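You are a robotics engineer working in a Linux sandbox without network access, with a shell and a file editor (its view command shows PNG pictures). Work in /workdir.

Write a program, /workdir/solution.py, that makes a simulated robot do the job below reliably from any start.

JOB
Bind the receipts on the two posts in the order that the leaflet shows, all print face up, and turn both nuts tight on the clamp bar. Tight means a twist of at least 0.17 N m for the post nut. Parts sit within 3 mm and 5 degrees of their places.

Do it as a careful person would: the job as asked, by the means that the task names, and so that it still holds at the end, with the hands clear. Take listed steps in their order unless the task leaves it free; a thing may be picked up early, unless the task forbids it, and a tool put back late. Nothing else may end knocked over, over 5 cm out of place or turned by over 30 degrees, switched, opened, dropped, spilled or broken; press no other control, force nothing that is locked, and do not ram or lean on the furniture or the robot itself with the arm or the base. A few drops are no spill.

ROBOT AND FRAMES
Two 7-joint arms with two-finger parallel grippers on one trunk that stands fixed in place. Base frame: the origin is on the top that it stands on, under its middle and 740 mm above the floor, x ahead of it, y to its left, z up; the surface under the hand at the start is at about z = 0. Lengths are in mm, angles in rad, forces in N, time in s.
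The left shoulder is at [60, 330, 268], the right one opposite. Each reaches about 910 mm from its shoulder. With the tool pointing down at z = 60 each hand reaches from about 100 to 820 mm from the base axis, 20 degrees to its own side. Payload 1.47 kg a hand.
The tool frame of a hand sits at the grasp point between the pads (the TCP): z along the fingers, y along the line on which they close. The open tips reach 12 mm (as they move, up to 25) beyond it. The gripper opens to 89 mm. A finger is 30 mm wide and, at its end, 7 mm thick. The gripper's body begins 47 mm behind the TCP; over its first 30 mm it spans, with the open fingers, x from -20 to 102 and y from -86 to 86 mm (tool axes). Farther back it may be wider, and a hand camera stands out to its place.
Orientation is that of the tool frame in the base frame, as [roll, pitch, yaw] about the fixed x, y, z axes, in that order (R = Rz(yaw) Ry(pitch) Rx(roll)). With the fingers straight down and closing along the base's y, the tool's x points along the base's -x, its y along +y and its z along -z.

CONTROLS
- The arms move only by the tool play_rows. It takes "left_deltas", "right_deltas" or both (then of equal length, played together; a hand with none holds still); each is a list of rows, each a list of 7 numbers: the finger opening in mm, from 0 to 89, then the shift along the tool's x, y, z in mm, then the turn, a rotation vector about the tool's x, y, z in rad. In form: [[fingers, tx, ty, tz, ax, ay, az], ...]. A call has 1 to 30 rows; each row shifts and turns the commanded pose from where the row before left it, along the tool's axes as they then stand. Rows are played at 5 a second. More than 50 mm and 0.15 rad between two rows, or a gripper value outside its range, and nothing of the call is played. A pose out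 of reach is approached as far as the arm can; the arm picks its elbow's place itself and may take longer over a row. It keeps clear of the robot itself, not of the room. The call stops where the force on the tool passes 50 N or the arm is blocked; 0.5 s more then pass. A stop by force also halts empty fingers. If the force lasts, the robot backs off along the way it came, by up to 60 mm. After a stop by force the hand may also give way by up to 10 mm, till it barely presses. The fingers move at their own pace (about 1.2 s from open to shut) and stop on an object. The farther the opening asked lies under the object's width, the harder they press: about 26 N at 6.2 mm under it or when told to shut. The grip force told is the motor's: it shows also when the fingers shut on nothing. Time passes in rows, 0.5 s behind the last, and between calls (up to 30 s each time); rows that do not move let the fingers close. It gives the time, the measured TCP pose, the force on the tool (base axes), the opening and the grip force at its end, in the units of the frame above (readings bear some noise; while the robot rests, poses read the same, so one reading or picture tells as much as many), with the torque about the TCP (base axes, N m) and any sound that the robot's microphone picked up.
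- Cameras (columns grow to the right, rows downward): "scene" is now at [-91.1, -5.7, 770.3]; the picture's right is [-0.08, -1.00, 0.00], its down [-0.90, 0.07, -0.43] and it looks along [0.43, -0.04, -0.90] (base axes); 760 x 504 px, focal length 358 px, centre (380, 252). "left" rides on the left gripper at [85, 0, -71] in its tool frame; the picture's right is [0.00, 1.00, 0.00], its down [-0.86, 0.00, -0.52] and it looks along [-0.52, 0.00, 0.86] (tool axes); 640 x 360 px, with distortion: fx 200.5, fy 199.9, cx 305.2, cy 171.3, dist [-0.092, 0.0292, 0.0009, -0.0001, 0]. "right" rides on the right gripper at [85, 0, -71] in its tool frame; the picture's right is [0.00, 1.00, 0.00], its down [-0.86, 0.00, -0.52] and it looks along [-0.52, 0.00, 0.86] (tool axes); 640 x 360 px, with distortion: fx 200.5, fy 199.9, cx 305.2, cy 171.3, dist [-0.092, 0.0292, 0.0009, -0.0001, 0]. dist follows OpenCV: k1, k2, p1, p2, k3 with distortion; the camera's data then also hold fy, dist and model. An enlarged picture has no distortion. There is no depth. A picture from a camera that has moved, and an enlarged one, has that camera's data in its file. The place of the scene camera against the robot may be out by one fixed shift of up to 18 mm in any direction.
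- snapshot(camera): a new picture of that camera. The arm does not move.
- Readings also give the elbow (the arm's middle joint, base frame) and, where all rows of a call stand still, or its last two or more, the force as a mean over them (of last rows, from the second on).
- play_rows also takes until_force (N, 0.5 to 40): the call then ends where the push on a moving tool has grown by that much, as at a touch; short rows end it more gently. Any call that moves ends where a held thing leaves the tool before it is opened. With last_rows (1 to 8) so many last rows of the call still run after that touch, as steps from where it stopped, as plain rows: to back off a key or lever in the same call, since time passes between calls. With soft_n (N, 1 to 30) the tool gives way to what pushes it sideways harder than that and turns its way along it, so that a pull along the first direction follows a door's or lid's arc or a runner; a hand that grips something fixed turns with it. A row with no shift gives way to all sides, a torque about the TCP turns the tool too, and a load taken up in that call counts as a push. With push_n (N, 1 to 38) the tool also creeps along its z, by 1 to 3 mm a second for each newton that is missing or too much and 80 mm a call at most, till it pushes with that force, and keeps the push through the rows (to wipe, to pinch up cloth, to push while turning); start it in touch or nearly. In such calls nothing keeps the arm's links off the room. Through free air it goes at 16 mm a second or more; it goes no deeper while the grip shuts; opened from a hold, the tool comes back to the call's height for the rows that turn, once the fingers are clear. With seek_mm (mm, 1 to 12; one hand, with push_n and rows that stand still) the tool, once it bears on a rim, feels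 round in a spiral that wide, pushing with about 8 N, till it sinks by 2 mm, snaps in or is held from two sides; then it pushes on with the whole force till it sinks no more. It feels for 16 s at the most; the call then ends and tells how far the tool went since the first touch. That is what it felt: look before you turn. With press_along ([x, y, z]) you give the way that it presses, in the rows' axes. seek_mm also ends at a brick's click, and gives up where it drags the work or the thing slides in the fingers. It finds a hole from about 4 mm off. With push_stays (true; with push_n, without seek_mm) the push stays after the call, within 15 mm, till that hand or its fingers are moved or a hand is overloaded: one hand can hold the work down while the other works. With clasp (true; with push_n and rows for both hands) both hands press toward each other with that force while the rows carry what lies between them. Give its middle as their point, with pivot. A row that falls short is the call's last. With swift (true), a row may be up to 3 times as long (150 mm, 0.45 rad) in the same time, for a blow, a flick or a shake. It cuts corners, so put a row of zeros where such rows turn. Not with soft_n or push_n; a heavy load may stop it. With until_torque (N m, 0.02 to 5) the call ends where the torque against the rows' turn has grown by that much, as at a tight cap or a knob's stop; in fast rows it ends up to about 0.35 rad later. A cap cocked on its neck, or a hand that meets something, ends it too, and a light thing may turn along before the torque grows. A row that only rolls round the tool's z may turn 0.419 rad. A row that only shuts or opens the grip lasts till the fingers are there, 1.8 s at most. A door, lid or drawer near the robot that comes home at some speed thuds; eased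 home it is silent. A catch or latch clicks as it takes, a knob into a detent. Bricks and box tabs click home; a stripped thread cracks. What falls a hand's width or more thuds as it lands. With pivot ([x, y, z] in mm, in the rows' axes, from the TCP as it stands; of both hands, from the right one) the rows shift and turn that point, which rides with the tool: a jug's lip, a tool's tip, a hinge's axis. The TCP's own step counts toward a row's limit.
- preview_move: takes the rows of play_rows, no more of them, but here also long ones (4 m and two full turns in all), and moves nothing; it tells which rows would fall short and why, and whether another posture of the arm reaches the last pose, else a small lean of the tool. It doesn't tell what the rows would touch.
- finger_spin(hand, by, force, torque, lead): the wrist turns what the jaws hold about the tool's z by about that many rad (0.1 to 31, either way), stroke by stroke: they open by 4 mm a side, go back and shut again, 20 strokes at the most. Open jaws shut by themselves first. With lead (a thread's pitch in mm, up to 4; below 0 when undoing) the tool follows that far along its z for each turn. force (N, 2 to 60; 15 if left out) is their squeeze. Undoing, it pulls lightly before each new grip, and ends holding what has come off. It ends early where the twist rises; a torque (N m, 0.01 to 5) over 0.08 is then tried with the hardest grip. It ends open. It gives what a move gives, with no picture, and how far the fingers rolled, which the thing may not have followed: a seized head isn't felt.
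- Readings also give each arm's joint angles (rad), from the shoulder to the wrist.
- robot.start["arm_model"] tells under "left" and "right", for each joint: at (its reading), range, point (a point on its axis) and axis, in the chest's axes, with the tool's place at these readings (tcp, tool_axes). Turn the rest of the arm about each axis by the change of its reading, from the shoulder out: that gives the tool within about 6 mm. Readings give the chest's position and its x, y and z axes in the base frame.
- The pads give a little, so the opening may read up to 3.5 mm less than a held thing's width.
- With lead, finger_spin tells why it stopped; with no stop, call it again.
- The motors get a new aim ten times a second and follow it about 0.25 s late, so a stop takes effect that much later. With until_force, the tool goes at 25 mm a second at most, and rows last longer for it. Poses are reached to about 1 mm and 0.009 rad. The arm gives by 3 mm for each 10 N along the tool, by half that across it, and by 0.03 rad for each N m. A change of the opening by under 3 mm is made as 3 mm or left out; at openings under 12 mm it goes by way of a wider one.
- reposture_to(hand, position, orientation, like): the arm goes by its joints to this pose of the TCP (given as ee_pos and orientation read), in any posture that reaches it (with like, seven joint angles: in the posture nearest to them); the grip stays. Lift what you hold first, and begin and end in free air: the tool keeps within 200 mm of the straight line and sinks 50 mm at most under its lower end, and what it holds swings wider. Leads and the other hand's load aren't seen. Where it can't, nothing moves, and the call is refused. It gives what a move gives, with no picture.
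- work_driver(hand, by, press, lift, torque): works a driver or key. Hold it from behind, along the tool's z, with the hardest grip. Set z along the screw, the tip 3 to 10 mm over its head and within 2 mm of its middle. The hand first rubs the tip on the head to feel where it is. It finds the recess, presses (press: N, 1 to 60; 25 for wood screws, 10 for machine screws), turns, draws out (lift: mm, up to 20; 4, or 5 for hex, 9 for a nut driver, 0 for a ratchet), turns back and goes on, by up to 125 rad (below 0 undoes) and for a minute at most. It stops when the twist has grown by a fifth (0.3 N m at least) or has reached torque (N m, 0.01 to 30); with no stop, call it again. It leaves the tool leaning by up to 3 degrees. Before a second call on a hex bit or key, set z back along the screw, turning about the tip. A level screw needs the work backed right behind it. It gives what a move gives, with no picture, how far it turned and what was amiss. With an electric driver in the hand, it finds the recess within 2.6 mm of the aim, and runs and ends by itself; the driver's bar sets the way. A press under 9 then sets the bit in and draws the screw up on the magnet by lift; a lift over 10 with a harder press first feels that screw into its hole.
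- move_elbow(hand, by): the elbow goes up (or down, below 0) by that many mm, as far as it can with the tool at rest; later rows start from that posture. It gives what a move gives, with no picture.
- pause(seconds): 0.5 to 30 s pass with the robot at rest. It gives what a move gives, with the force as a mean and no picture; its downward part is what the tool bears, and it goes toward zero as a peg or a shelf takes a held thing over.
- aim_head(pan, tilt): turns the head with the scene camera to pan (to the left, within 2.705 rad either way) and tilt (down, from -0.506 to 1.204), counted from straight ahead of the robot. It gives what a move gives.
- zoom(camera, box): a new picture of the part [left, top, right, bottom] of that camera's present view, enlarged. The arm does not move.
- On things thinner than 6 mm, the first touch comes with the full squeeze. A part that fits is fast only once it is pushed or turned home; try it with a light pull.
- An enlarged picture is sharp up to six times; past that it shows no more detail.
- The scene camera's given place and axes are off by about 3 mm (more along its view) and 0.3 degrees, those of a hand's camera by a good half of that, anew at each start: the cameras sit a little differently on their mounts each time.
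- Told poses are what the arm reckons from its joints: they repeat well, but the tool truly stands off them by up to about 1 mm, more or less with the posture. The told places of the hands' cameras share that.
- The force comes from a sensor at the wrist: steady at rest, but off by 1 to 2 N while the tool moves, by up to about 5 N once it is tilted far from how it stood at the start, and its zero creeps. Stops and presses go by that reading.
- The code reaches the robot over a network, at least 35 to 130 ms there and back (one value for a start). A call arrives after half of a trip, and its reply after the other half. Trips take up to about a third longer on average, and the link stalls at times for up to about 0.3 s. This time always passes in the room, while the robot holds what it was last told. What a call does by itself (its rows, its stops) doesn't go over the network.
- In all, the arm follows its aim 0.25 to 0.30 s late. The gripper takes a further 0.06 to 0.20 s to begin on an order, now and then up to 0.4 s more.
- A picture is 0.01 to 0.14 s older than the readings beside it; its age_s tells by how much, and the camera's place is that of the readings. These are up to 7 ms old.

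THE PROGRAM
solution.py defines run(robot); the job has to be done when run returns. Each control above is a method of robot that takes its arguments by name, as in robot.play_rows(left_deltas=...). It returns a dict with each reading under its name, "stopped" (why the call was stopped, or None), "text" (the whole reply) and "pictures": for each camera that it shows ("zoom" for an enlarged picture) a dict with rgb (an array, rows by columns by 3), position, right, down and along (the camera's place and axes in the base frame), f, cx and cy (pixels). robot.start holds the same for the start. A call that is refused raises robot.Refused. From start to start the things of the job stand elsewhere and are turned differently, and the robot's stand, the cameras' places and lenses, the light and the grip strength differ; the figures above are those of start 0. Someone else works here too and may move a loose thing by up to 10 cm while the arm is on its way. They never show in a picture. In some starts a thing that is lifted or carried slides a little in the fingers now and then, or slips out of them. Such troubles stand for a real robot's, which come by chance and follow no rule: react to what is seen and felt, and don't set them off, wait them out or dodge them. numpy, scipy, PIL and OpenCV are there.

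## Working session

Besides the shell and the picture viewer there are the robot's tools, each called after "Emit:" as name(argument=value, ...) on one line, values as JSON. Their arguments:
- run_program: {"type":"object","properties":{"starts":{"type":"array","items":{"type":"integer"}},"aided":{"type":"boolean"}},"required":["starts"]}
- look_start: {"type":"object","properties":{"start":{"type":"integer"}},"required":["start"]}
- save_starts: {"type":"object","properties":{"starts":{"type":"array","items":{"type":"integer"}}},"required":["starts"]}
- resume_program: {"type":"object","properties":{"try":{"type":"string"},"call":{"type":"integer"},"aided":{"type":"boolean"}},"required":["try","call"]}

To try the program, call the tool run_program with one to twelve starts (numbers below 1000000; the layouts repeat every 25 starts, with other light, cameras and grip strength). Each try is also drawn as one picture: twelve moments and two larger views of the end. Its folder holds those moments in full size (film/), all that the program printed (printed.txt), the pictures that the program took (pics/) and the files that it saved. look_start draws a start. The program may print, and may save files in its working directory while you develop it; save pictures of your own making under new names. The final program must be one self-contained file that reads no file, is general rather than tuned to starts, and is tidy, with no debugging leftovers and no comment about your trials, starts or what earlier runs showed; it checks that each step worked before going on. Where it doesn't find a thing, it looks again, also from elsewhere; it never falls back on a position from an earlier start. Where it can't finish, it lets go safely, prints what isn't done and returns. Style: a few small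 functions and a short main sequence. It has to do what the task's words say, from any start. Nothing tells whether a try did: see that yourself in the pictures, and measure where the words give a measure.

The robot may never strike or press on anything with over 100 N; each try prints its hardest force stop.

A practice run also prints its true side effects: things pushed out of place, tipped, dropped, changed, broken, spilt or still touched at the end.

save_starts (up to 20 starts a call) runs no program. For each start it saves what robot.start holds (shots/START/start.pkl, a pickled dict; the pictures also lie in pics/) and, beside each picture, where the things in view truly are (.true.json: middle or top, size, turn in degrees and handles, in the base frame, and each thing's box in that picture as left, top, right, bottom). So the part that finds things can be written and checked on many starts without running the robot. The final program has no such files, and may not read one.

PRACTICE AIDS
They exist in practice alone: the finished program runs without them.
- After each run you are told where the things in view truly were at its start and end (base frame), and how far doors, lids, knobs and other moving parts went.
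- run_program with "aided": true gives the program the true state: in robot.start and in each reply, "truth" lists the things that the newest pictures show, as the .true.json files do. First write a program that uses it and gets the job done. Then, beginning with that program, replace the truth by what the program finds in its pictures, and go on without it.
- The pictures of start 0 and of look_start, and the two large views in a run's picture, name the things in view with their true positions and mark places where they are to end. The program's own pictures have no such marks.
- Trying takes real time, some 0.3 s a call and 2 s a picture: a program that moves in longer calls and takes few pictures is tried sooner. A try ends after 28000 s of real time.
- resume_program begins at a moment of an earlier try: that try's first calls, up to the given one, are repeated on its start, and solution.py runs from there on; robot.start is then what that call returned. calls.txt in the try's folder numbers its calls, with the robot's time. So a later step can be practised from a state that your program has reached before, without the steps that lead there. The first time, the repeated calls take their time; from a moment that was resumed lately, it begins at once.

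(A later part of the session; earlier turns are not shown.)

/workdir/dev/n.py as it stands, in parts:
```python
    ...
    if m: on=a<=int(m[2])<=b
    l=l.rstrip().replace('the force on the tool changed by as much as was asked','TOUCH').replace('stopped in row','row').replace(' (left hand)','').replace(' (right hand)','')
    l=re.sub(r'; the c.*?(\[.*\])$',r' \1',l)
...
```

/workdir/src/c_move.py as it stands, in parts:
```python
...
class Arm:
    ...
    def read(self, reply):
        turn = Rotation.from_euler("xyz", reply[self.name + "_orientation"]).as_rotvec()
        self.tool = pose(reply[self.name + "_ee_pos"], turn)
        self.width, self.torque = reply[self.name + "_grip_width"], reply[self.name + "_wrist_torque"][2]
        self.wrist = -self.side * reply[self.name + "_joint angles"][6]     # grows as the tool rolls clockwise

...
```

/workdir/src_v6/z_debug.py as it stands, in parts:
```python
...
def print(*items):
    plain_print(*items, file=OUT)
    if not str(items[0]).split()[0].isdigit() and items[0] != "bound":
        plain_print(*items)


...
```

Emit:
run_program(starts=[250,253,254,255,257,259,260,264,267,268,270,271])

```text
start 250: the program ran to its end; ended at 1348 s after 1054 calls; force stops 0; side effects: none; picture: runs/052_start250/film.png
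truly, at the start (base frame, mm): binder back middle [305.0, -68.0, 44.0], turned 91.0 degrees; receipt wad middle [306.0, 291.0, 6.0], turned -82.0 degrees; tab divider middle [309.0, -259.0, 13.0], turned -88.0 degrees; receipt wad middle [133.0, 201.0, 6.0], turned -93.0 degrees; tab divider middle [479.0, -254.0, 13.0], turned -88.0 degrees; receipt wad middle [443.0, 196.0, 6.0], turned -85.0 degrees; tab divider middle [224.0, -261.0, 13.0], turned -88.0 degrees; receipt wad middle [140.0, -77.0, 6.0], turned -158.0 degrees; tab divider middle [394.0, -256.0, 13.0], turned -88.0 degrees; binder cover middle [449.0, -15.0, 11.0], turned -107.0 degrees; clamp bar middle [377.0, 24.0, 5.0], turned -91.0 degrees; post nut middle [40.0, -223.0, 8.0], turned 110.0 degrees; post nut middle [308.0, 115.0, 8.0], turned 137.0 degrees; divider rest middle [352.0, -250.0, 6.0], turned -88.0 degrees; cover rest middle [475.0, -40.0, 6.0], turned -90.0 degrees; leaflet middle [632.0, -50.0, 133.0], turned -92.0 degrees
truly, at the end (base frame, mm): binder back middle [297.0, -63.0, 44.0], turned 83.0 degrees; receipt wad middle [296.0, -69.0, 15.0], turned 84.0 degrees; tab divider middle [297.0, -61.0, 21.0], turned 84.0 degrees; receipt wad middle [296.0, -69.0, 28.0], turned 84.0 degrees; tab divider middle [296.0, -61.0, 35.0], turned 83.0 degrees; receipt wad middle [296.0, -70.0, 42.0], turned 84.0 degrees; tab divider middle [297.0, -63.0, 48.0], turned 84.0 degrees; receipt wad middle [296.0, -70.0, 55.0], turned 84.0 degrees; tab divider middle [297.0, -62.0, 62.0], turned 84.0 degrees; binder cover middle [297.0, -69.0, 64.0], turned 84.0 degrees; clamp bar middle [281.0, -67.0, 70.0], turned -97.0 degrees; post nut middle [285.0, -27.0, 82.0], turned 165.0 degrees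; post nut middle [276.0, -107.0, 82.0], turned -65.0 degrees; ribbon cassette middle [230.0, 480.0, 16.0], turned -90.0 degrees; thumb nut middle [230.0, 395.0, 8.0], turned -90.0 degrees; print head middle [305.0, 455.0, 6.0], turned -90.0 degrees
Setback: the nut had to be put right first
Done: the receipts are bound and both nuts are tight.
end: robot time 1348, calls 1054, cpu 126

start 253: the program ran to its end; ended at 1320 s after 960 calls; force stops 0; side effects: none; picture: runs/052_start253/film.png
truly, at the start (base frame, mm): binder back middle [69.0, -188.0, 44.0], turned 94.0 degrees; receipt wad middle [373.0, 245.0, 6.0], turned -61.0 degrees; tab divider middle [279.0, -286.0, 13.0], turned -77.0 degrees; receipt wad middle [78.0, 177.0, 6.0], turned -106.0 degrees; tab divider middle [444.0, -247.0, 13.0], turned -77.0 degrees; receipt wad middle [477.0, 160.0, 6.0], turned -89.0 degrees; tab divider middle [196.0, -305.0, 13.0], turned -77.0 degrees; receipt wad middle [272.0, 105.0, 6.0], turned -158.0 degrees; tab divider middle [362.0, -266.0, 13.0], turned -77.0 degrees; binder cover middle [275.0, -328.0, 15.0], turned 165.0 degrees; clamp bar middle [350.0, 2.0, 5.0], turned 4.0 degrees; post nut middle [262.0, -45.0, 8.0], turned 35.0 degrees; post nut middle [224.0, -127.0, 8.0], turned -94.0 degrees; leaflet middle [631.0, -23.0, 133.0], turned -89.0 degrees; cover rest middle [475.0, -40.0, 6.0], turned -90.0 degrees; divider rest middle [319.0, -269.0, 6.0], turned -77.0 degrees
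truly, at the end (base frame, mm): binder back middle [333.0, -80.0, 44.0], turned 44.0 degrees; receipt wad middle [329.0, -85.0, 15.0], turned 44.0 degrees; tab divider middle [334.0, -80.0, 22.0], turned 44.0 degrees; receipt wad middle [329.0, -84.0, 28.0], turned 45.0 degrees; tab divider middle [334.0, -80.0, 35.0], turned 44.0 degrees; receipt wad middle [328.0, -85.0, 42.0], turned 45.0 degrees; tab divider middle [333.0, -79.0, 48.0], turned 44.0 degrees; receipt wad middle [328.0, -85.0, 55.0], turned 45.0 degrees; tab divider middle [334.0, -79.0, 62.0], turned 45.0 degrees; binder cover middle [329.0, -85.0, 64.0], turned 45.0 degrees; clamp bar middle [318.0, -75.0, 70.0], turned 45.0 degrees; post nut middle [289.0, -102.0, 82.0], turned -175.0 degrees; post nut middle [346.0, -46.0, 82.0], turned -150.0 degrees; ribbon cassette middle [230.0, 480.0, 16.0], turned -90.0 degrees; print head middle [305.0, 455.0, 6.0], turned -90.0 degrees; printer body middle [330.0, 620.0, 34.0], turned -90.0 degrees
Setback: the left hand was stopped on its way
Done: the receipts are bound and both nuts are tight.
end: robot time 1320, calls 960, cpu 91

start 254: the program ran to its end; ended at 1164 s after 866 calls; force stops 0; side effects: none; picture: runs/052_start254/film.png
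truly, at the start (base frame, mm): binder back middle [307.0, -63.0, 44.0], turned -93.0 degrees; receipt wad middle [141.0, 9.0, 6.0], turned 94.0 degrees; tab divider middle [253.0, -237.0, 13.0], turned -87.0 degrees; receipt wad middle [196.0, 177.0, 6.0], turned -56.0 degrees; tab divider middle [423.0, -229.0, 13.0], turned -87.0 degrees; receipt wad middle [478.0, 101.0, 6.0], turned -87.0 degrees; tab divider middle [168.0, -241.0, 13.0], turned -87.0 degrees; receipt wad middle [311.0, 140.0, 6.0], turned -82.0 degrees; tab divider middle [338.0, -233.0, 13.0], turned -87.0 degrees; binder cover middle [403.0, 182.0, 9.0], turned 35.0 degrees; clamp bar middle [417.0, 98.0, 5.0], turned -89.0 degrees; post nut middle [208.0, -100.0, 8.0], turned 20.0 degrees; post nut middle [397.0, -82.0, 8.0], turned -35.0 degrees; leaflet middle [629.0, -40.0, 133.0], turned -90.0 degrees; rubber band carton middle [532.0, 290.0, 13.0], turned -93.0 degrees; cover rest middle [475.0, -40.0, 6.0], turned -90.0 degrees
truly, at the end (base frame, mm): binder back middle [307.0, -63.0, 44.0], turned -95.0 degrees; receipt wad middle [308.0, -57.0, 15.0], turned -95.0 degrees; tab divider middle [307.0, -65.0, 21.0], turned -95.0 degrees; receipt wad middle [308.0, -56.0, 28.0], turned -95.0 degrees; tab divider middle [307.0, -64.0, 35.0], turned -95.0 degrees; receipt wad middle [307.0, -57.0, 42.0], turned -95.0 degrees; tab divider middle [306.0, -64.0, 48.0], turned -95.0 degrees; receipt wad middle [308.0, -57.0, 55.0], turned -95.0 degrees; tab divider middle [308.0, -63.0, 62.0], turned -95.0 degrees; binder cover middle [307.0, -57.0, 64.0], turned -95.0 degrees; clamp bar middle [323.0, -58.0, 70.0], turned -95.0 degrees; post nut middle [327.0, -19.0, 82.0], turned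 -175.0 degrees; post nut middle [320.0, -98.0, 82.0], turned 156.0 degrees; ribbon cassette middle [230.0, 480.0, 16.0], turned -90.0 degrees; print head middle [305.0, 455.0, 6.0], turned -90.0 degrees; printer body middle [330.0, 620.0, 34.0], turned -90.0 degrees
Setback: the purple divider is not in the hand as it should be
Done: the receipts are bound and both nuts are tight.
end: robot time 1164, calls 866, cpu 77

start 255: the program ran to its end; ended at 1327 s after 1019 calls; force stops 0; side effects: none; picture: runs/052_start255/film.png
truly, at the start (base frame, mm): binder back middle [304.0, -145.0, 44.0], turned -90.0 degrees; receipt wad middle [390.0, 107.0, 6.0], turned -98.0 degrees; tab divider middle [295.0, -348.0, 13.0], turned -95.0 degrees; receipt wad middle [187.0, 27.0, 6.0], turned 91.0 degrees; tab divider middle [465.0, -361.0, 13.0], turned -95.0 degrees; receipt wad middle [475.0, 55.0, 6.0], turned -96.0 degrees; tab divider middle [211.0, -341.0, 13.0], turned -95.0 degrees; receipt wad middle [270.0, 89.0, 6.0], turned -98.0 degrees; tab divider middle [380.0, -354.0, 13.0], turned -95.0 degrees; binder cover middle [464.0, -278.0, 13.0], turned 89.0 degrees; clamp bar middle [377.0, -45.0, 5.0], turned 97.0 degrees; post nut middle [220.0, -164.0, 8.0], turned -135.0 degrees; post nut middle [254.0, -26.0, 8.0], turned -102.0 degrees; leaflet middle [623.0, -155.0, 133.0], turned -90.0 degrees; cover rest middle [475.0, -140.0, 6.0], turned -90.0 degrees; index tab carton middle [598.0, 150.0, 20.0], turned -86.0 degrees
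truly, at the end (base frame, mm): binder back middle [291.0, -140.0, 44.0], turned -79.0 degrees; receipt wad middle [290.0, -134.0, 15.0], turned -78.0 degrees; tab divider middle [291.0, -141.0, 21.0], turned -78.0 degrees; receipt wad middle [290.0, -134.0, 28.0], turned -78.0 degrees; tab divider middle [291.0, -140.0, 35.0], turned -78.0 degrees; receipt wad middle [290.0, -134.0, 42.0], turned -79.0 degrees; tab divider middle [292.0, -141.0, 48.0], turned -78.0 degrees; receipt wad middle [290.0, -134.0, 55.0], turned -79.0 degrees; tab divider middle [292.0, -141.0, 62.0], turned -78.0 degrees; binder cover middle [290.0, -134.0, 64.0], turned -78.0 degrees; clamp bar middle [306.0, -131.0, 70.0], turned 102.0 degrees; post nut middle [298.0, -92.0, 82.0], turned -106.0 degrees; post nut middle [313.0, -170.0, 82.0], turned 4.0 degrees; printer body middle [330.0, 520.0, 34.0], turned -90.0 degrees; ribbon cassette middle [230.0, 380.0, 16.0], turned -90.0 degrees; platen roller middle [240.0, 690.0, 19.0], turned -90.0 degrees
Setback: the right hand was stopped on its way
Setback: the purple divider does not lie in its seat
Setback: the clamp bar does not lie in its seat
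Done: the receipts are bound and both nuts are tight.
end: robot time 1327, calls 1019, cpu 102

start 257: the program ran to its end; ended at 1351 s after 1353 calls; force stops 0; side effects: none; picture: runs/052_start257/film.png
truly, at the start (base frame, mm): binder back middle [241.0, -26.0, 44.0], turned 76.0 degrees; receipt wad middle [342.0, 160.0, 6.0], turned -88.0 degrees; tab divider middle [255.0, -270.0, 13.0], turned -86.0 degrees; receipt wad middle [114.0, 186.0, 6.0], turned 17.0 degrees; tab divider middle [424.0, -257.0, 13.0], turned -86.0 degrees; receipt wad middle [427.0, 160.0, 6.0], turned -89.0 degrees; tab divider middle [170.0, -277.0, 13.0], turned -86.0 degrees; receipt wad middle [256.0, 201.0, 6.0], turned -79.0 degrees; tab divider middle [340.0, -264.0, 13.0], turned -86.0 degrees; binder cover middle [387.0, 194.0, 14.0], turned 109.0 degrees; clamp bar middle [327.0, -58.0, 5.0], turned -97.0 degrees; post nut middle [-21.0, -98.0, 8.0], turned -76.0 degrees; post nut middle [419.0, -148.0, 8.0], turned 36.0 degrees; rubber band carton middle [482.0, 290.0, 13.0], turned -93.0 degrees; index tab carton middle [548.0, 250.0, 20.0], turned -86.0 degrees; label carton middle [632.0, 245.0, 55.0], turned -92.0 degrees
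truly, at the end (base frame, mm): binder back middle [241.0, -29.0, 44.0], turned 70.0 degrees; receipt wad middle [238.0, -35.0, 15.0], turned 70.0 degrees; tab divider middle [241.0, -29.0, 21.0], turned 70.0 degrees; receipt wad middle [240.0, -34.0, 28.0], turned 70.0 degrees; tab divider middle [241.0, -28.0, 35.0], turned 70.0 degrees; receipt wad middle [239.0, -36.0, 42.0], turned 70.0 degrees; tab divider middle [242.0, -28.0, 48.0], turned 70.0 degrees; receipt wad middle [239.0, -35.0, 55.0], turned 70.0 degrees; tab divider middle [241.0, -29.0, 62.0], turned 70.0 degrees; binder cover middle [239.0, -35.0, 64.0], turned 70.0 degrees; clamp bar middle [225.0, -30.0, 70.0], turned -110.0 degrees; post nut middle [238.0, 8.0, 82.0], turned 35.0 degrees; post nut middle [211.0, -67.0, 82.0], turned -136.0 degrees; print head middle [255.0, 455.0, 6.0], turned -90.0 degrees; printer body middle [280.0, 620.0, 34.0], turned -90.0 degrees; roll hood middle [365.0, 440.0, 25.0], turned -90.0 degrees
Setback: the right hand was stopped on its way
Setback: the nut does not lie in its seat
Setback: no hand reaches the nut
Setback: the nut had to be put right first
Done: the receipts are bound and both nuts are tight.
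end: robot time 1351, calls 1353, cpu 159

start 259: the program ran to its end; ended at 1190 s after 857 calls; force stops 3, the hardest at 132 N; side effects: none; picture: runs/052_start259/film.png
truly, at the start (base frame, mm): binder back middle [290.0, -52.0, 44.0], turned -91.0 degrees; receipt wad middle [387.0, 183.0, 6.0], turned 84.0 degrees; tab divider middle [276.0, -278.0, 13.0], turned -87.0 degrees; receipt wad middle [167.0, 142.0, 6.0], turned 95.0 degrees; tab divider middle [446.0, -270.0, 13.0], turned -87.0 degrees; receipt wad middle [477.0, 160.0, 6.0], turned -89.0 degrees; tab divider middle [191.0, -282.0, 13.0], turned -87.0 degrees; receipt wad middle [272.0, 228.0, 6.0], turned 112.0 degrees; tab divider middle [361.0, -274.0, 13.0], turned -87.0 degrees; binder cover middle [277.0, 236.0, 14.0], turned 61.0 degrees; clamp bar middle [451.0, 60.0, 5.0], turned -8.0 degrees; post nut middle [283.0, 69.0, 8.0], turned -39.0 degrees; post nut middle [157.0, -131.0, 8.0], turned -55.0 degrees; divider rest middle [319.0, -269.0, 6.0], turned -87.0 degrees; cover rest middle [475.0, -40.0, 6.0], turned -90.0 degrees; leaflet middle [629.0, -40.0, 133.0], turned -90.0 degrees
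truly, at the end (base frame, mm): binder back middle [276.0, -45.0, 44.0], turned -92.0 degrees; receipt wad middle [277.0, -39.0, 15.0], turned -92.0 degrees; tab divider middle [276.0, -46.0, 21.0], turned -92.0 degrees; receipt wad middle [276.0, -38.0, 28.0], turned -92.0 degrees; tab divider middle [275.0, -46.0, 35.0], turned -92.0 degrees; receipt wad middle [276.0, -39.0, 42.0], turned -92.0 degrees; tab divider middle [276.0, -45.0, 48.0], turned -92.0 degrees; receipt wad middle [276.0, -38.0, 55.0], turned -92.0 degrees; tab divider middle [275.0, -45.0, 62.0], turned -92.0 degrees; binder cover middle [275.0, -38.0, 64.0], turned -92.0 degrees; clamp bar middle [291.0, -38.0, 70.0], turned 88.0 degrees; post nut middle [293.0, 1.0, 82.0], turned -9.0 degrees; post nut middle [290.0, -79.0, 82.0], turned 95.0 degrees; ribbon cassette middle [230.0, 480.0, 16.0], turned -90.0 degrees; thumb nut middle [230.0, 395.0, 8.0], turned -90.0 degrees; print head middle [305.0, 455.0, 6.0], turned -90.0 degrees
Done: the receipts are bound and both nuts are tight.
end: robot time 1190, calls 857, cpu 80

start 260: the program ran to its end; ended at 1224 s after 964 calls; force stops 0; side effects: none; picture: runs/052_start260/film.png
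truly, at the start (base frame, mm): binder back middle [259.0, -60.0, 44.0], turned 65.0 degrees; receipt wad middle [391.0, 166.0, 6.0], turned -91.0 degrees; tab divider middle [306.0, -267.0, 13.0], turned -91.0 degrees; receipt wad middle [161.0, 155.0, 6.0], turned -132.0 degrees; tab divider middle [476.0, -270.0, 13.0], turned -91.0 degrees; receipt wad middle [464.0, 161.0, 6.0], turned -91.0 degrees; tab divider middle [221.0, -265.0, 13.0], turned -91.0 degrees; receipt wad middle [280.0, 207.0, 6.0], turned -88.0 degrees; tab divider middle [391.0, -268.0, 13.0], turned -91.0 degrees; binder cover middle [432.0, -26.0, 12.0], turned 45.0 degrees; clamp bar middle [423.0, -44.0, 5.0], turned 87.0 degrees; post nut middle [103.0, -218.0, 8.0], turned -116.0 degrees; post nut middle [110.0, -45.0, 8.0], turned 36.0 degrees; divider rest middle [349.0, -260.0, 6.0], turned -91.0 degrees; cover rest middle [475.0, -40.0, 6.0], turned -90.0 degrees; leaflet middle [625.0, -36.0, 133.0], turned -91.0 degrees
truly, at the end (base frame, mm): binder back middle [258.0, -62.0, 44.0], turned 58.0 degrees; receipt wad middle [254.0, -68.0, 15.0], turned 58.0 degrees; tab divider middle [258.0, -61.0, 22.0], turned 59.0 degrees; receipt wad middle [255.0, -68.0, 28.0], turned 58.0 degrees; tab divider middle [258.0, -62.0, 35.0], turned 58.0 degrees; receipt wad middle [254.0, -68.0, 42.0], turned 58.0 degrees; tab divider middle [258.0, -62.0, 48.0], turned 58.0 degrees; receipt wad middle [255.0, -68.0, 55.0], turned 58.0 degrees; tab divider middle [258.0, -62.0, 62.0], turned 59.0 degrees; binder cover middle [255.0, -68.0, 64.0], turned 58.0 degrees; clamp bar middle [241.0, -60.0, 70.0], turned 58.0 degrees; post nut middle [220.0, -93.0, 82.0], turned 6.0 degrees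; post nut middle [262.0, -25.0, 82.0], turned 148.0 degrees; ribbon cassette middle [230.0, 480.0, 16.0], turned -90.0 degrees; thumb nut middle [230.0, 395.0, 8.0], turned -90.0 degrees; print head middle [305.0, 455.0, 6.0], turned -90.0 degrees
Setback: the red divider does not lie in its seat
Setback: the nut had to be put right first
Done: the receipts are bound and both nuts are tight.
end: robot time 1224, calls 964, cpu 119

start 264: the program ran to its end; ended at 1193 s after 932 calls; force stops 0; side effects: none; picture: runs/052_start264/film.png
truly, at the start (base frame, mm): binder back middle [234.0, -293.0, 44.0], turned 168.0 degrees; receipt wad middle [384.0, -5.0, 6.0], turned 94.0 degrees; tab divider middle [290.0, -472.0, 13.0], turned -105.0 degrees; receipt wad middle [239.0, 0.0, 6.0], turned -91.0 degrees; tab divider middle [454.0, -516.0, 13.0], turned -105.0 degrees; receipt wad middle [474.0, -53.0, 6.0], turned -95.0 degrees; tab divider middle [207.0, -450.0, 13.0], turned -105.0 degrees; receipt wad middle [1.0, -139.0, 6.0], turned -72.0 degrees; tab divider middle [372.0, -494.0, 13.0], turned -105.0 degrees; binder cover middle [262.0, 2.0, 14.0], turned 47.0 degrees; clamp bar middle [378.0, -185.0, 5.0], turned -114.0 degrees; post nut middle [353.0, -315.0, 8.0], turned -2.0 degrees; post nut middle [263.0, -203.0, 8.0], turned -30.0 degrees; cover rest middle [475.0, -240.0, 6.0], turned -90.0 degrees; divider rest middle [333.0, -477.0, 6.0], turned -105.0 degrees; leaflet middle [628.0, -285.0, 133.0], turned -89.0 degrees
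truly, at the end (base frame, mm): binder back middle [260.0, -106.0, 44.0], turned 3.0 degrees; receipt wad middle [253.0, -107.0, 15.0], turned 3.0 degrees; tab divider middle [261.0, -105.0, 21.0], turned 3.0 degrees; receipt wad middle [254.0, -107.0, 28.0], turned 3.0 degrees; tab divider middle [260.0, -106.0, 35.0], turned 3.0 degrees; receipt wad middle [254.0, -106.0, 42.0], turned 3.0 degrees; tab divider middle [261.0, -106.0, 48.0], turned 3.0 degrees; receipt wad middle [254.0, -106.0, 55.0], turned 3.0 degrees; tab divider middle [260.0, -106.0, 62.0], turned 3.0 degrees; binder cover middle [253.0, -107.0, 64.0], turned 3.0 degrees; clamp bar middle [253.0, -90.0, 70.0], turned -177.0 degrees; post nut middle [293.0, -88.0, 82.0], turned -177.0 degrees; post nut middle [213.0, -93.0, 82.0], turned -86.0 degrees; platen roller middle [239.0, 590.0, 19.0], turned -90.0 degrees; roller rest middle [240.0, 590.0, 11.0], turned -90.0 degrees; divider rest middle [333.0, -477.0, 6.0], turned -105.0 degrees
Setback: the nut does not lie in its seat
Done: the receipts are bound and both nuts are tight.
end: robot time 1193, calls 932, cpu 82

start 267: the program ran to its end; ended at 1271 s after 1016 calls; force stops 0; side effects: none; picture: runs/052_start267/film.png
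truly, at the start (base frame, mm): binder back middle [194.0, -17.0, 44.0], turned -34.0 degrees; receipt wad middle [344.0, 231.0, 6.0], turned -93.0 degrees; tab divider middle [251.0, -185.0, 13.0], turned -92.0 degrees; receipt wad middle [204.0, 135.0, 6.0], turned 175.0 degrees; tab divider middle [421.0, -190.0, 13.0], turned -92.0 degrees; receipt wad middle [423.0, 200.0, 6.0], turned -95.0 degrees; tab divider middle [166.0, -182.0, 13.0], turned -92.0 degrees; receipt wad middle [235.0, 281.0, 6.0], turned 122.0 degrees; tab divider middle [336.0, -188.0, 13.0], turned -92.0 degrees; binder cover middle [379.0, -184.0, 15.0], turned -109.0 degrees; clamp bar middle [374.0, 101.0, 5.0], turned 174.0 degrees; post nut middle [197.0, -304.0, 8.0], turned -111.0 degrees; post nut middle [21.0, 111.0, 8.0], turned -25.0 degrees; leaflet middle [579.0, 27.0, 133.0], turned -88.0 degrees; cover rest middle [425.0, 10.0, 6.0], turned -90.0 degrees; divider rest middle [294.0, -179.0, 6.0], turned -92.0 degrees
truly, at the end (base frame, mm): binder back middle [198.0, -13.0, 44.0], turned -45.0 degrees; receipt wad middle [194.0, -9.0, 15.0], turned -45.0 degrees; tab divider middle [199.0, -14.0, 21.0], turned -44.0 degrees; receipt wad middle [194.0, -9.0, 28.0], turned -45.0 degrees; tab divider middle [198.0, -13.0, 35.0], turned -45.0 degrees; receipt wad middle [194.0, -9.0, 42.0], turned -45.0 degrees; tab divider middle [199.0, -14.0, 48.0], turned -45.0 degrees; receipt wad middle [194.0, -9.0, 55.0], turned -45.0 degrees; tab divider middle [199.0, -14.0, 62.0], turned -46.0 degrees; binder cover middle [193.0, -10.0, 64.0], turned -45.0 degrees; clamp bar middle [204.0, 2.0, 70.0], turned 135.0 degrees; post nut middle [176.0, 30.0, 82.0], turned 8.0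 degrees; post nut middle [233.0, -26.0, 82.0], turned 135.0 degrees; print head middle [255.0, 505.0, 6.0], turned -90.0 degrees; roll hood middle [365.0, 490.0, 25.0], turned -90.0 degrees; printer body middle [280.0, 670.0, 34.0], turned -90.0 degrees
Setback: the purple divider does not lie in its seat
Setback: the purple divider does not lie in its seat
Setback: the nut had to be put right first
Done: the receipts are bound and both nuts are tight.
end: robot time 1271, calls 1016, cpu 107

start 268: the program ran to its end; ended at 1413 s after 1049 calls; force stops 0; side effects: none; picture: runs/052_start268/film.png
truly, at the start (base frame, mm): binder back middle [325.0, -52.0, 44.0], turned 138.0 degrees; receipt wad middle [329.0, 87.0, 6.0], turned -4.0 degrees; tab divider middle [270.0, -238.0, 13.0], turned -91.0 degrees; receipt wad middle [177.0, 202.0, 6.0], turned 52.0 degrees; tab divider middle [440.0, -242.0, 13.0], turned -92.0 degrees; receipt wad middle [460.0, 102.0, 6.0], turned -80.0 degrees; tab divider middle [185.0, -236.0, 13.0], turned -91.0 degrees; receipt wad middle [319.0, 236.0, 6.0], turned 64.0 degrees; tab divider middle [355.0, -240.0, 13.0], turned -91.0 degrees; binder cover middle [480.0, -325.0, 11.0], turned 96.0 degrees; clamp bar middle [130.0, -3.0, 5.0], turned 72.0 degrees; post nut middle [196.0, 52.0, 8.0], turned 162.0 degrees; post nut middle [486.0, -135.0, 8.0], turned 10.0 degrees; divider rest middle [313.0, -232.0, 6.0], turned -91.0 degrees; cover rest middle [475.0, -40.0, 6.0], turned -90.0 degrees; leaflet middle [629.0, -28.0, 133.0], turned -89.0 degrees
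truly, at the end (base frame, mm): binder back middle [333.0, -52.0, 44.0], turned 126.0 degrees; receipt wad middle [337.0, -56.0, 15.0], turned 126.0 degrees; tab divider middle [332.0, -51.0, 21.0], turned 126.0 degrees; receipt wad middle [337.0, -57.0, 28.0], turned 126.0 degrees; tab divider middle [333.0, -50.0, 35.0], turned 126.0 degrees; receipt wad middle [337.0, -58.0, 42.0], turned 126.0 degrees; tab divider middle [332.0, -52.0, 48.0], turned 126.0 degrees; receipt wad middle [337.0, -57.0, 55.0], turned 127.0 degrees; tab divider middle [333.0, -52.0, 62.0], turned 127.0 degrees; binder cover middle [337.0, -57.0, 64.0], turned 126.0 degrees; clamp bar middle [324.0, -66.0, 70.0], turned -55.0 degrees; post nut middle [301.0, -33.0, 82.0], turned -54.0 degrees; post nut middle [347.0, -98.0, 82.0], turned 72.0 degrees; ribbon cassette middle [230.0, 480.0, 16.0], turned -90.0 degrees; thumb nut middle [230.0, 395.0, 8.0], turned -90.0 degrees; print head middle [305.0, 455.0, 6.0], turned -90.0 degrees
Setback: the nut does not get tight
Done: the receipts are bound and both nuts are tight.
end: robot time 1413, calls 1049, cpu 79

start 270: the program ran to its end; ended at 1629 s after 1126 calls; force stops 0; side effects: none; picture: runs/052_start270/film.png
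truly, at the start (base frame, mm): binder back middle [336.0, -80.0, 44.0], turned -101.0 degrees; receipt wad middle [385.0, 146.0, 6.0], turned -89.0 degrees; tab divider middle [289.0, -361.0, 13.0], turned -69.0 degrees; receipt wad middle [179.0, -22.0, 6.0], turned 122.0 degrees; tab divider middle [448.0, -301.0, 13.0], turned -69.0 degrees; receipt wad middle [477.0, 110.0, 6.0], turned -89.0 degrees; tab divider middle [209.0, -391.0, 13.0], turned -69.0 degrees; receipt wad middle [289.0, 103.0, 6.0], turned -98.0 degrees; tab divider middle [369.0, -331.0, 13.0], turned -69.0 degrees; binder cover middle [433.0, 166.0, 14.0], turned -75.0 degrees; clamp bar middle [155.0, -146.0, 5.0], turned -164.0 degrees; post nut middle [380.0, 37.0, 8.0], turned 76.0 degrees; post nut middle [38.0, -184.0, 8.0], turned 126.0 degrees; divider rest middle [327.0, -339.0, 6.0], turned -69.0 degrees; cover rest middle [475.0, -90.0, 6.0], turned -90.0 degrees; leaflet middle [627.0, -131.0, 133.0], turned -89.0 degrees
truly, at the end (base frame, mm): binder back middle [333.0, -77.0, 44.0], turned -103.0 degrees; receipt wad middle [334.0, -71.0, 15.0], turned -103.0 degrees; tab divider middle [333.0, -78.0, 22.0], turned -103.0 degrees; receipt wad middle [334.0, -70.0, 28.0], turned -103.0 degrees; tab divider middle [333.0, -78.0, 35.0], turned -103.0 degrees; receipt wad middle [334.0, -71.0, 42.0], turned -103.0 degrees; tab divider middle [332.0, -78.0, 48.0], turned -103.0 degrees; receipt wad middle [334.0, -71.0, 55.0], turned -103.0 degrees; tab divider middle [333.0, -77.0, 62.0], turned -103.0 degrees; binder cover middle [334.0, -71.0, 64.0], turned -103.0 degrees; clamp bar middle [349.0, -74.0, 70.0], turned -103.0 degrees; post nut middle [359.0, -36.0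, 82.0], turned -131.0 degrees; post nut middle [341.0, -114.0, 82.0], turned -18.0 degrees; ribbon cassette middle [230.0, 430.0, 16.0], turned -90.0 degrees; printer body middle [330.0, 570.0, 34.0], turned -90.0 degrees; print head middle [305.0, 405.0, 6.0], turned -90.0 degrees
Setback: the green divider slipped out
Setback: the nut had to be put right first
Setback: the nut slipped out
Setback: the nut had to be put right first
Done: the receipts are bound and both nuts are tight.
end: robot time 1629, calls 1126, cpu 303

start 271: the program ran to its end; ended at 1297 s after 985 calls; force stops 0; side effects: none; picture: runs/052_start271/film.png
truly, at the start (base frame, mm): binder back middle [216.0, -320.0, 44.0], turned -68.0 degrees; receipt wad middle [344.0, -84.0, 6.0], turned -84.0 degrees; tab divider middle [169.0, -539.0, 13.0], turned -87.0 degrees; receipt wad middle [66.0, -198.0, 6.0], turned -178.0 degrees; tab divider middle [339.0, -531.0, 13.0], turned -87.0 degrees; receipt wad middle [435.0, -105.0, 6.0], turned -94.0 degrees; tab divider middle [84.0, -543.0, 13.0], turned -87.0 degrees; receipt wad middle [201.0, -54.0, 6.0], turned -74.0 degrees; tab divider middle [254.0, -535.0, 13.0], turned -87.0 degrees; binder cover middle [272.0, -569.0, 15.0], turned 155.0 degrees; clamp bar middle [326.0, -313.0, 5.0], turned -94.0 degrees; post nut middle [377.0, -385.0, 8.0], turned -38.0 degrees; post nut middle [254.0, -162.0, 8.0], turned 175.0 degrees; index tab carton middle [548.0, 0.0, 20.0], turned -86.0 degrees; rubber band carton middle [482.0, 40.0, 13.0], turned -93.0 degrees; label carton middle [632.0, -5.0, 55.0], turned -92.0 degrees
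truly, at the end (base frame, mm): binder back middle [323.0, 46.0, 44.0], turned 7.0 degrees; receipt wad middle [316.0, 46.0, 15.0], turned 7.0 degrees; tab divider middle [323.0, 47.0, 21.0], turned 7.0 degrees; receipt wad middle [316.0, 46.0, 28.0], turned 7.0 degrees; tab divider middle [324.0, 46.0, 35.0], turned 7.0 degrees; receipt wad middle [317.0, 46.0, 42.0], turned 7.0 degrees; tab divider middle [323.0, 46.0, 48.0], turned 7.0 degrees; receipt wad middle [316.0, 46.0, 55.0], turned 7.0 degrees; tab divider middle [324.0, 47.0, 62.0], turned 7.0 degrees; binder cover middle [317.0, 46.0, 64.0], turned 8.0 degrees; clamp bar middle [315.0, 60.0, 70.0], turned -173.0 degrees; post nut middle [354.0, 66.0, 82.0], turned -165.0 degrees; post nut middle [275.0, 56.0, 82.0], turned 11.0 degrees; divider rest middle [212.0, -530.0, 6.0], turned -87.0 degrees; roll spindle middle [360.0, 530.0, 56.0], turned -90.0 degrees; spindle block middle [360.0, 530.0, 14.0], turned -90.0 degrees
Setback: the purple divider does not lie in its seat
Setback: the purple divider could not be gripped
Done: the receipts are bound and both nuts are tight.
end: robot time 1297, calls 985, cpu 94
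```

```bash
cd /workdir && python dev/s.py '052_*' | grep -v "Done\|end: robot"; grep -n "passed its limit" -B4 -A3 runs/052_start259/notes.txt | sed 's/stopped in row/row/; s/the force on the tool//' | cut -c1-260
```

```text
052_start250 <lean0.25r> |cov |whi L59 P59 S-3 |red E5 E1 L42 P42 S-3 <lean0.25l> |yel |gre |pin(MISS#241 s10.2 w65) |pin |ora |blu |pur <lean0.25l> |cov |cla <lean0.70r> |nut 
   Setback: the nut had to be put right first  (after #669)
   |nut L6 P0 |nut L6 P0 |nut T5.7/0.37 |nut T8.1/0.23 |nut 
   T1.0/0.31 
052_start253 <lean0.25l> |bin(MISS#23 s-1.9 w70) [!#24 reach] [!#25 reach] [!#30 reach] <lean0.25r> |cov |whi L62 P62 S-1 |red E12 E7 <lean0.25l> |yel |gre L29 P28 S-2 |pin(MISS#298 s10.1 w65) |pin 
   Setback: the left hand was stopped on its way  (after #314)
   |pin <lean0.45r> |ora |blu |pur <lean0.25r> |cov |cla(MISS#571 s14.9 w28) |cla(MISS#581 s14.0 w28) <lean0.45r> |cla |nut |nut L7 P7 S-1 |nut T5.1/0.29 |nut T5.7/0.33 |nut 
   T0.4/0.24 
052_start254 <lean0.25l> |cov(MISS#22 s-2.2 w50) <lean0.25l> |cov |whi |red |yel L46 P46 S-0 |gre |pin <lean0.25l> |ora L15 P14 S-4 |blu L19 P19 S-0 |pur E5 E0 
   Setback: the purple divider is not in the hand as it should be  (after #402)
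   <lean0.25l> |cov |cla |nut |nut |nut T5.5/0.22 |nut T5.1/0.24 |nut 
   T1.0/0.33 
052_start255 <lean0.25r> |cov |whi |red |yel |gre L28 P27 S-4 |pin <lean0.25l> |ora |blu(MISS#339 s9.5 w65) |blu |pur 
   Setback: the right hand was stopped on its way  (after #408)
   <lean0.25r> |pur 
   Setback: the purple divider does not lie in its seat  (after #480)
   <lean0.25r> |pur(MISS#500 s-2.7 w48) <lean0.25r> |pur <lean0.25r> |cov |cla L4 P3 S1 
   Setback: the clamp bar does not lie in its seat  (after #609)
   |nut |nut |nut T5.3/0.33 |nut T7.7/0.28 |nut 
   T1.2/0.28 
052_start257 <lean0.25l> |cov |whi |red <lean0.45l> |yel |gre [!#258 reach] |pin <lean0.45r> |ora |blu |pur 
   Setback: the right hand was stopped on its way  (after #418)
   <lean0.25r> |pur <lean0.25l> |cov |cla |nut 
   Setback: the nut does not lie in its seat  (after #653)
   |nut 
   Setback: no hand reaches the nut  (after #740)
   |nut 
   Setback: the nut had to be put right first  (after #1080)
   |nut |nut T4.9/0.22 |nut T5.9/0.35 |nut 
   T1.4/0.39 
052_start259 <lean0.25l> |cov |whi |red L41 P41 S-5 |yel |gre |pin <lean0.45r> |ora L15 P15 S-4 |blu |pur <lean0.25r> [!#420 STOP] |cov [!#421 STOP] [!#422 STOP] L4 P4 S-3 |cla L3 P3 S-0 |nut |nut L7 P-0 |nut T5.9/0.39 |nut T5.7/0.32 |nut 
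   T0.4/0.41 
052_start260 <lean0.25r> |cov |whi |red L41 P-0 
   Setback: the red divider does not lie in its seat  (after #126)
   |yel |gre L28 P28 S-4 |pin |ora |blu |pur E4 E1 <lean0.25l> |cov |cla L3 P3 S-0 <lean0.50r> |nut 
   Setback: the nut had to be put right first  (after #601)
   |nut |nut |nut T5.9/0.30 |nut T5.3/0.24 |nut 
   T1.2/0.35 
052_start264 |bin(MISS#22 s-1.3 w70) <lean0.25r> |cov |whi L60 P-0 |red L41 P1 |yel |gre |pin <lean0.25r> |ora |blu |pur <lean0.25l> |cov |cla L3 P0 |nut 
   Setback: the nut does not lie in its seat  (after #629)
   |nut |nut |nut T6.5/0.27 |nut T7.1/0.24 |nut 
   T0.4/0.22 
052_start267 <lean0.25r> |cov |whi |red |yel L64 P46 S-1 |gre L29 P-0 |pin |ora |blu |pur 
   Setback: the purple divider does not lie in its seat  (after #404)
   <lean0.25l> |pur(MISS#426 s-2.9 w48) <lean0.25l> |pur 
   Setback: the purple divider does not lie in its seat  (after #446)
   <lean0.25r> |cov |cla <lean0.25l> |nut 
   Setback: the nut had to be put right first  (after #627)
   |nut |nut |nut T7.1/0.33 |nut T5.7/0.23 |nut 
   T1.4/0.34 
052_start268 <lean0.25r> <lean0.25r> |cov |whi [!#87 reach] |red |yel |gre |pin [!#290 reach] <lean0.25r> |ora |blu(MISS#351 s1.9 w48) |blu |pur <lean0.25r> |cov L4 P4 S-4 |cla |nut |nut |nut 
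   Setback: the nut does not get tight  (after #898)
   T23.6/0.15 |nut T1.6/0.27 |nut T5.9/0.28 |nut 
   T1.0/0.27 
052_start270 <lean0.25l> |cov |whi |red |yel |gre 
   Setback: the green divider slipped out  (after #191)
   <lean0.25r> |gre L29 P29 S-4 |pin <lean0.25r> |ora |blu |pur <lean0.25l> |cov |cla |nut <lean0.25r> |nut 
   Setback: the nut had to be put right first  (after #733)
   |nut 
   Setback: the nut slipped out  (after #776)
   <lean-0.20l> |nut 
   Setback: the nut had to be put right first  (after #845)
   |nut |nut T5.1/0.24 |nut T5.1/0.22 |nut 
   T0.6/0.23 
052_start271 <lean0.25r> |bin(MISS#26 s-0.8 w70) <lean0.25r> |cov |whi |red <lean0.45r> <lean0.45r> |yel |gre |pin |ora L15 P14 S-3 |blu L19 P19 S-1 |pur 
   Setback: the purple divider does not lie in its seat  (after #489)
   <lean0.25l> |pur(MISS#509 s-2.4 w48) <lean0.25l> |pur(MISS#520 s-2.5 w48) <lean0.25l> |pur(MISS#531 s-2.7 w48) <lean0.25l> |pur(MISS#542 s-2.6 w49) 
   Setback: the purple divider could not be gripped  (after #542)
   <lean0.25r> |cov |cla |nut |nut L7 P7 S-1 |nut T5.1/0.32 |nut T6.1/0.33 |nut 
   T1.0/0.29 
202- 471 #411 examine cover flat 1.00 [167.7 -6.2 -6.6 y67.8 t0.1] [] 125
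203- 471 #413 choose right [0.   0.   0.25] 0.85
204- 477 #415 examine cover flat 0.98 [170.7 -13.4 3.4 y68.0 t0.0] [] 126
205- 485 #418   ! right [168.7 -18.3 22.5 y68.3 t14.3] w 67.20 F [-0.4, -2.5, 4.6] row 5 (right hand):  changed by as much as was asked; the  []
206: 488 #420   ! right [169.0 -16.4 26.7 y68.0 t12.8] w 56.80 F [1.5, 0.6, 1.3] row 1 (right hand):  passed its limit at 132 N (the readin []
207- 488 #420 take cover [168.7 -18.4 25.1 y68.0 t14.3] short -0.36 [ 2.29 -0.48 -1.07] width 56.80
208: 489 #421   ! right [167.8 -14.7 27.9 y68.7 t13.2] w 56.80 F [-1.9, 4.1, 2.5] row 1 (right hand):  passed its limit at 101 N (the readin []
209: 490 #422   ! right [168.1 -16.8 28.4 y69.1 t12.7] w 56.80 F [-1.4, 4.8, 3.3] row 1 (right hand):  passed its limit at 107 N (the readin []
210- 496 #425 resync [3.4 -1.9 5.0 y0.1 t1.2]
211- 496 #426 in hand [1.  1.  0.9] [0.1 0.5 1.9 y-0.1 t0.5] 127
212- 496 #427 examine purple divider flat 0.91 [292.1 -45.8 68.9 y-91.3 t4.3] [] 128
```

```bash
cd /workdir && cat > dev/t_spike.py <<'EOF'
import glob,re
R=[]
for d in sorted(glob.glob('/workdir/runs/0*')):
    try: L=open(d+'/notes.txt').read().splitlines()
    except OSError: continue
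    for n,l in enumerate(L):
        m=re.search(r'#(\d+) take (cover|\w+ divider) \[([-\d.]+) ([-\d.]+) ([-\d.]+) y([-\d.]+) t([\d.]+)\]',l)
        if m and float(m[5])<28:
            ctx=[x for x in L[max(0,n-3):n+3] if ' ! ' in x];ev=' '.join(re.findall(r'limit at \d+|held thing left','\n'.join(ctx)))
            F=[float(x.split('F [')[1].split(']')[0].split(',')[2]) for x in ctx if 'as was asked' in x]
            R.append((float(m[6])%90,d[-12:],m[1],m[2][:3],m[3],m[4],m[6],m[7],F[:1],ev))
for r in sorted(R):
    if r[9] or (r[8] and r[8][0]>6) or 55<r[0]<80: print('%.1f'%r[0],*r[1:])
import numpy as np
print(len(R),np.histogram([r[0] for r in R],np.arange(0,91,7.5))[0])
EOF
python dev/t_spike.py; grep -l "passed its limit" runs/*/notes.txt | while read f; do grep "passed its limit" $f | sed "s|^|${f:5:13} |; s/stopped in row/row/; s/the force on the tool passed its limit//" | cut -c1-150; done | tail -30; grep calibrate runs/052_start259/notes.txt
```

```text
0.0 051_start208 433 cov 167.4 78.8 0.0 14.4 [9.0] 
0.2 037_start118 489 cov 193.1 -108.6 0.2 0.8 [1.6] held thing left
0.5 037_start118 499 cov 193.7 -115.3 -179.5 0.7 [0.8] limit at 50
1.0 051_start222 700 cov 180.1 -24.7 91.0 14.3 [10.5] held thing left
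2.1 s/045_start0 262 red 371.4 -381.9 -177.9 47.6 [0.6] held thing left
21.0 048_start124 727 cov 202.4 -0.1 21.0 14.3 [13.2] 
22.5 048_start102 482 cov 320.5 179.5 22.5 14.3 [10.2] 
22.6 050_start102 466 cov 321.5 179.5 22.6 14.4 [7.6] 
23.4 051_start202 443 cov 324.5 165.9 23.4 14.3 [9.9] 
41.8 s/044_start0 154 cov 136.1 1.5 41.8 14.3 [9.4] 
44.2 048_start124 699 cov 161.4 81.1 134.2 14.3 [1.6] held thing left
49.1 037_start109 183 red 163.3 -21.1 -130.9 0.0 [1.5] held thing left
66.9 048_start125 274 red 287.1 239.8 -23.1 0.1 [1.3] 
67.0 048_start125 286 red 269.1 245.3 157.0 14.3 [0.1] 
67.1 051_start212 455 cov 368.8 -464.0 -22.9 14.3 [1.8] 
67.2 037_start112 536 cov 356.6 -455.5 -22.8 0.0 [] 
67.3 051_start223 428 cov 359.4 282.1 -22.7 14.3 [19.6] held thing left limit at 53
67.5 048_start117 389 cov 319.4 25.3 -22.5 14.3 [6.7] 
67.5 052_start257 492 cov 160.5 79.7 67.5 14.4 [1.1] 
67.7 048_start137 419 cov 354.7 -462.2 -22.3 14.4 [3.0] limit at 76
68.0 052_start259 420 cov 168.7 -18.4 68.0 14.3 [4.6] limit at 132 limit at 101 limit at 107
68.1 052_start267 470 cov 313.2 26.5 158.1 14.3 [0.5] 
78.6 037_start122 296 ora 188.2 -7.8 78.6 0.0 [] 
88 [30  0 11  8  1 15  2  0  5  5  1 10]
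037_start118/  669 #499   ! right [195.1 -112.2 25.0 y-179.7 t1.4] w 50.30 F [0.2, 0.3, -0.1] row 1 (right hand):  at 50 N (the reading ['stops so far
044_start0/no  471 #331   ! right [407.1 -80.5 31.6 y29.9 t14.1] w 0.00 F [-0.6, 0.1, 0.9] row 3 (right hand):  at 50 N (the reading []
045_start0/no  478 #350   ! right [557.1 -198.2 152.3 y-144.9 t47.7] w 88.80 F [-1.7, -0.7, 0.7] row 21 (right hand):  at 50 N (the readin ['the right
048_start124/ 1055 #897   ! left [295.5 15.6 27.0 y-30.2 t14.1] w 0.00 F [-1.4, 0.6, 2.4] row 15 (left hand):  at 91 N (the reading []
048_start137/   99 #71   ! right [354.9 -462.2 25.3 y-22.1 t14.2] w 57.00 F [1.7, -0.8, -0.8] row 3 (right hand):  at 79 N (the reading []
048_start137/  533 #419   ! right [354.3 -462.9 26.6 y-22.7 t13.9] w 57.40 F [-0.8, -1.5, 2.4] row 1 (right hand):  at 76 N (the reading []
051_start223/  469 #428   ! left [365.2 283.0 24.3 y-22.1 t12.9] w 57.10 F [-17.0, 1.7, 43.9] row 1 (left hand):  at 53 N (the readings []
052_start259/  488 #420   ! right [169.0 -16.4 26.7 y68.0 t12.8] w 56.80 F [1.5, 0.6, 1.3] row 1 (right hand):  at 132 N (the readin []
052_start259/  489 #421   ! right [167.8 -14.7 27.9 y68.7 t13.2] w 56.80 F [-1.9, 4.1, 2.5] row 1 (right hand):  at 101 N (the readin []
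052_start259/  490 #422   ! right [168.1 -16.8 28.4 y69.1 t12.7] w 56.80 F [-1.4, 4.8, 3.3] row 1 (right hand):  at 107 N (the readin []
   1 #3 calibrate right 1.00 [ 86.63  -0.21 -71.26] 0
   1 #4 calibrate left 0.98 [ 85.16  -2.64 -71.73] 1
```

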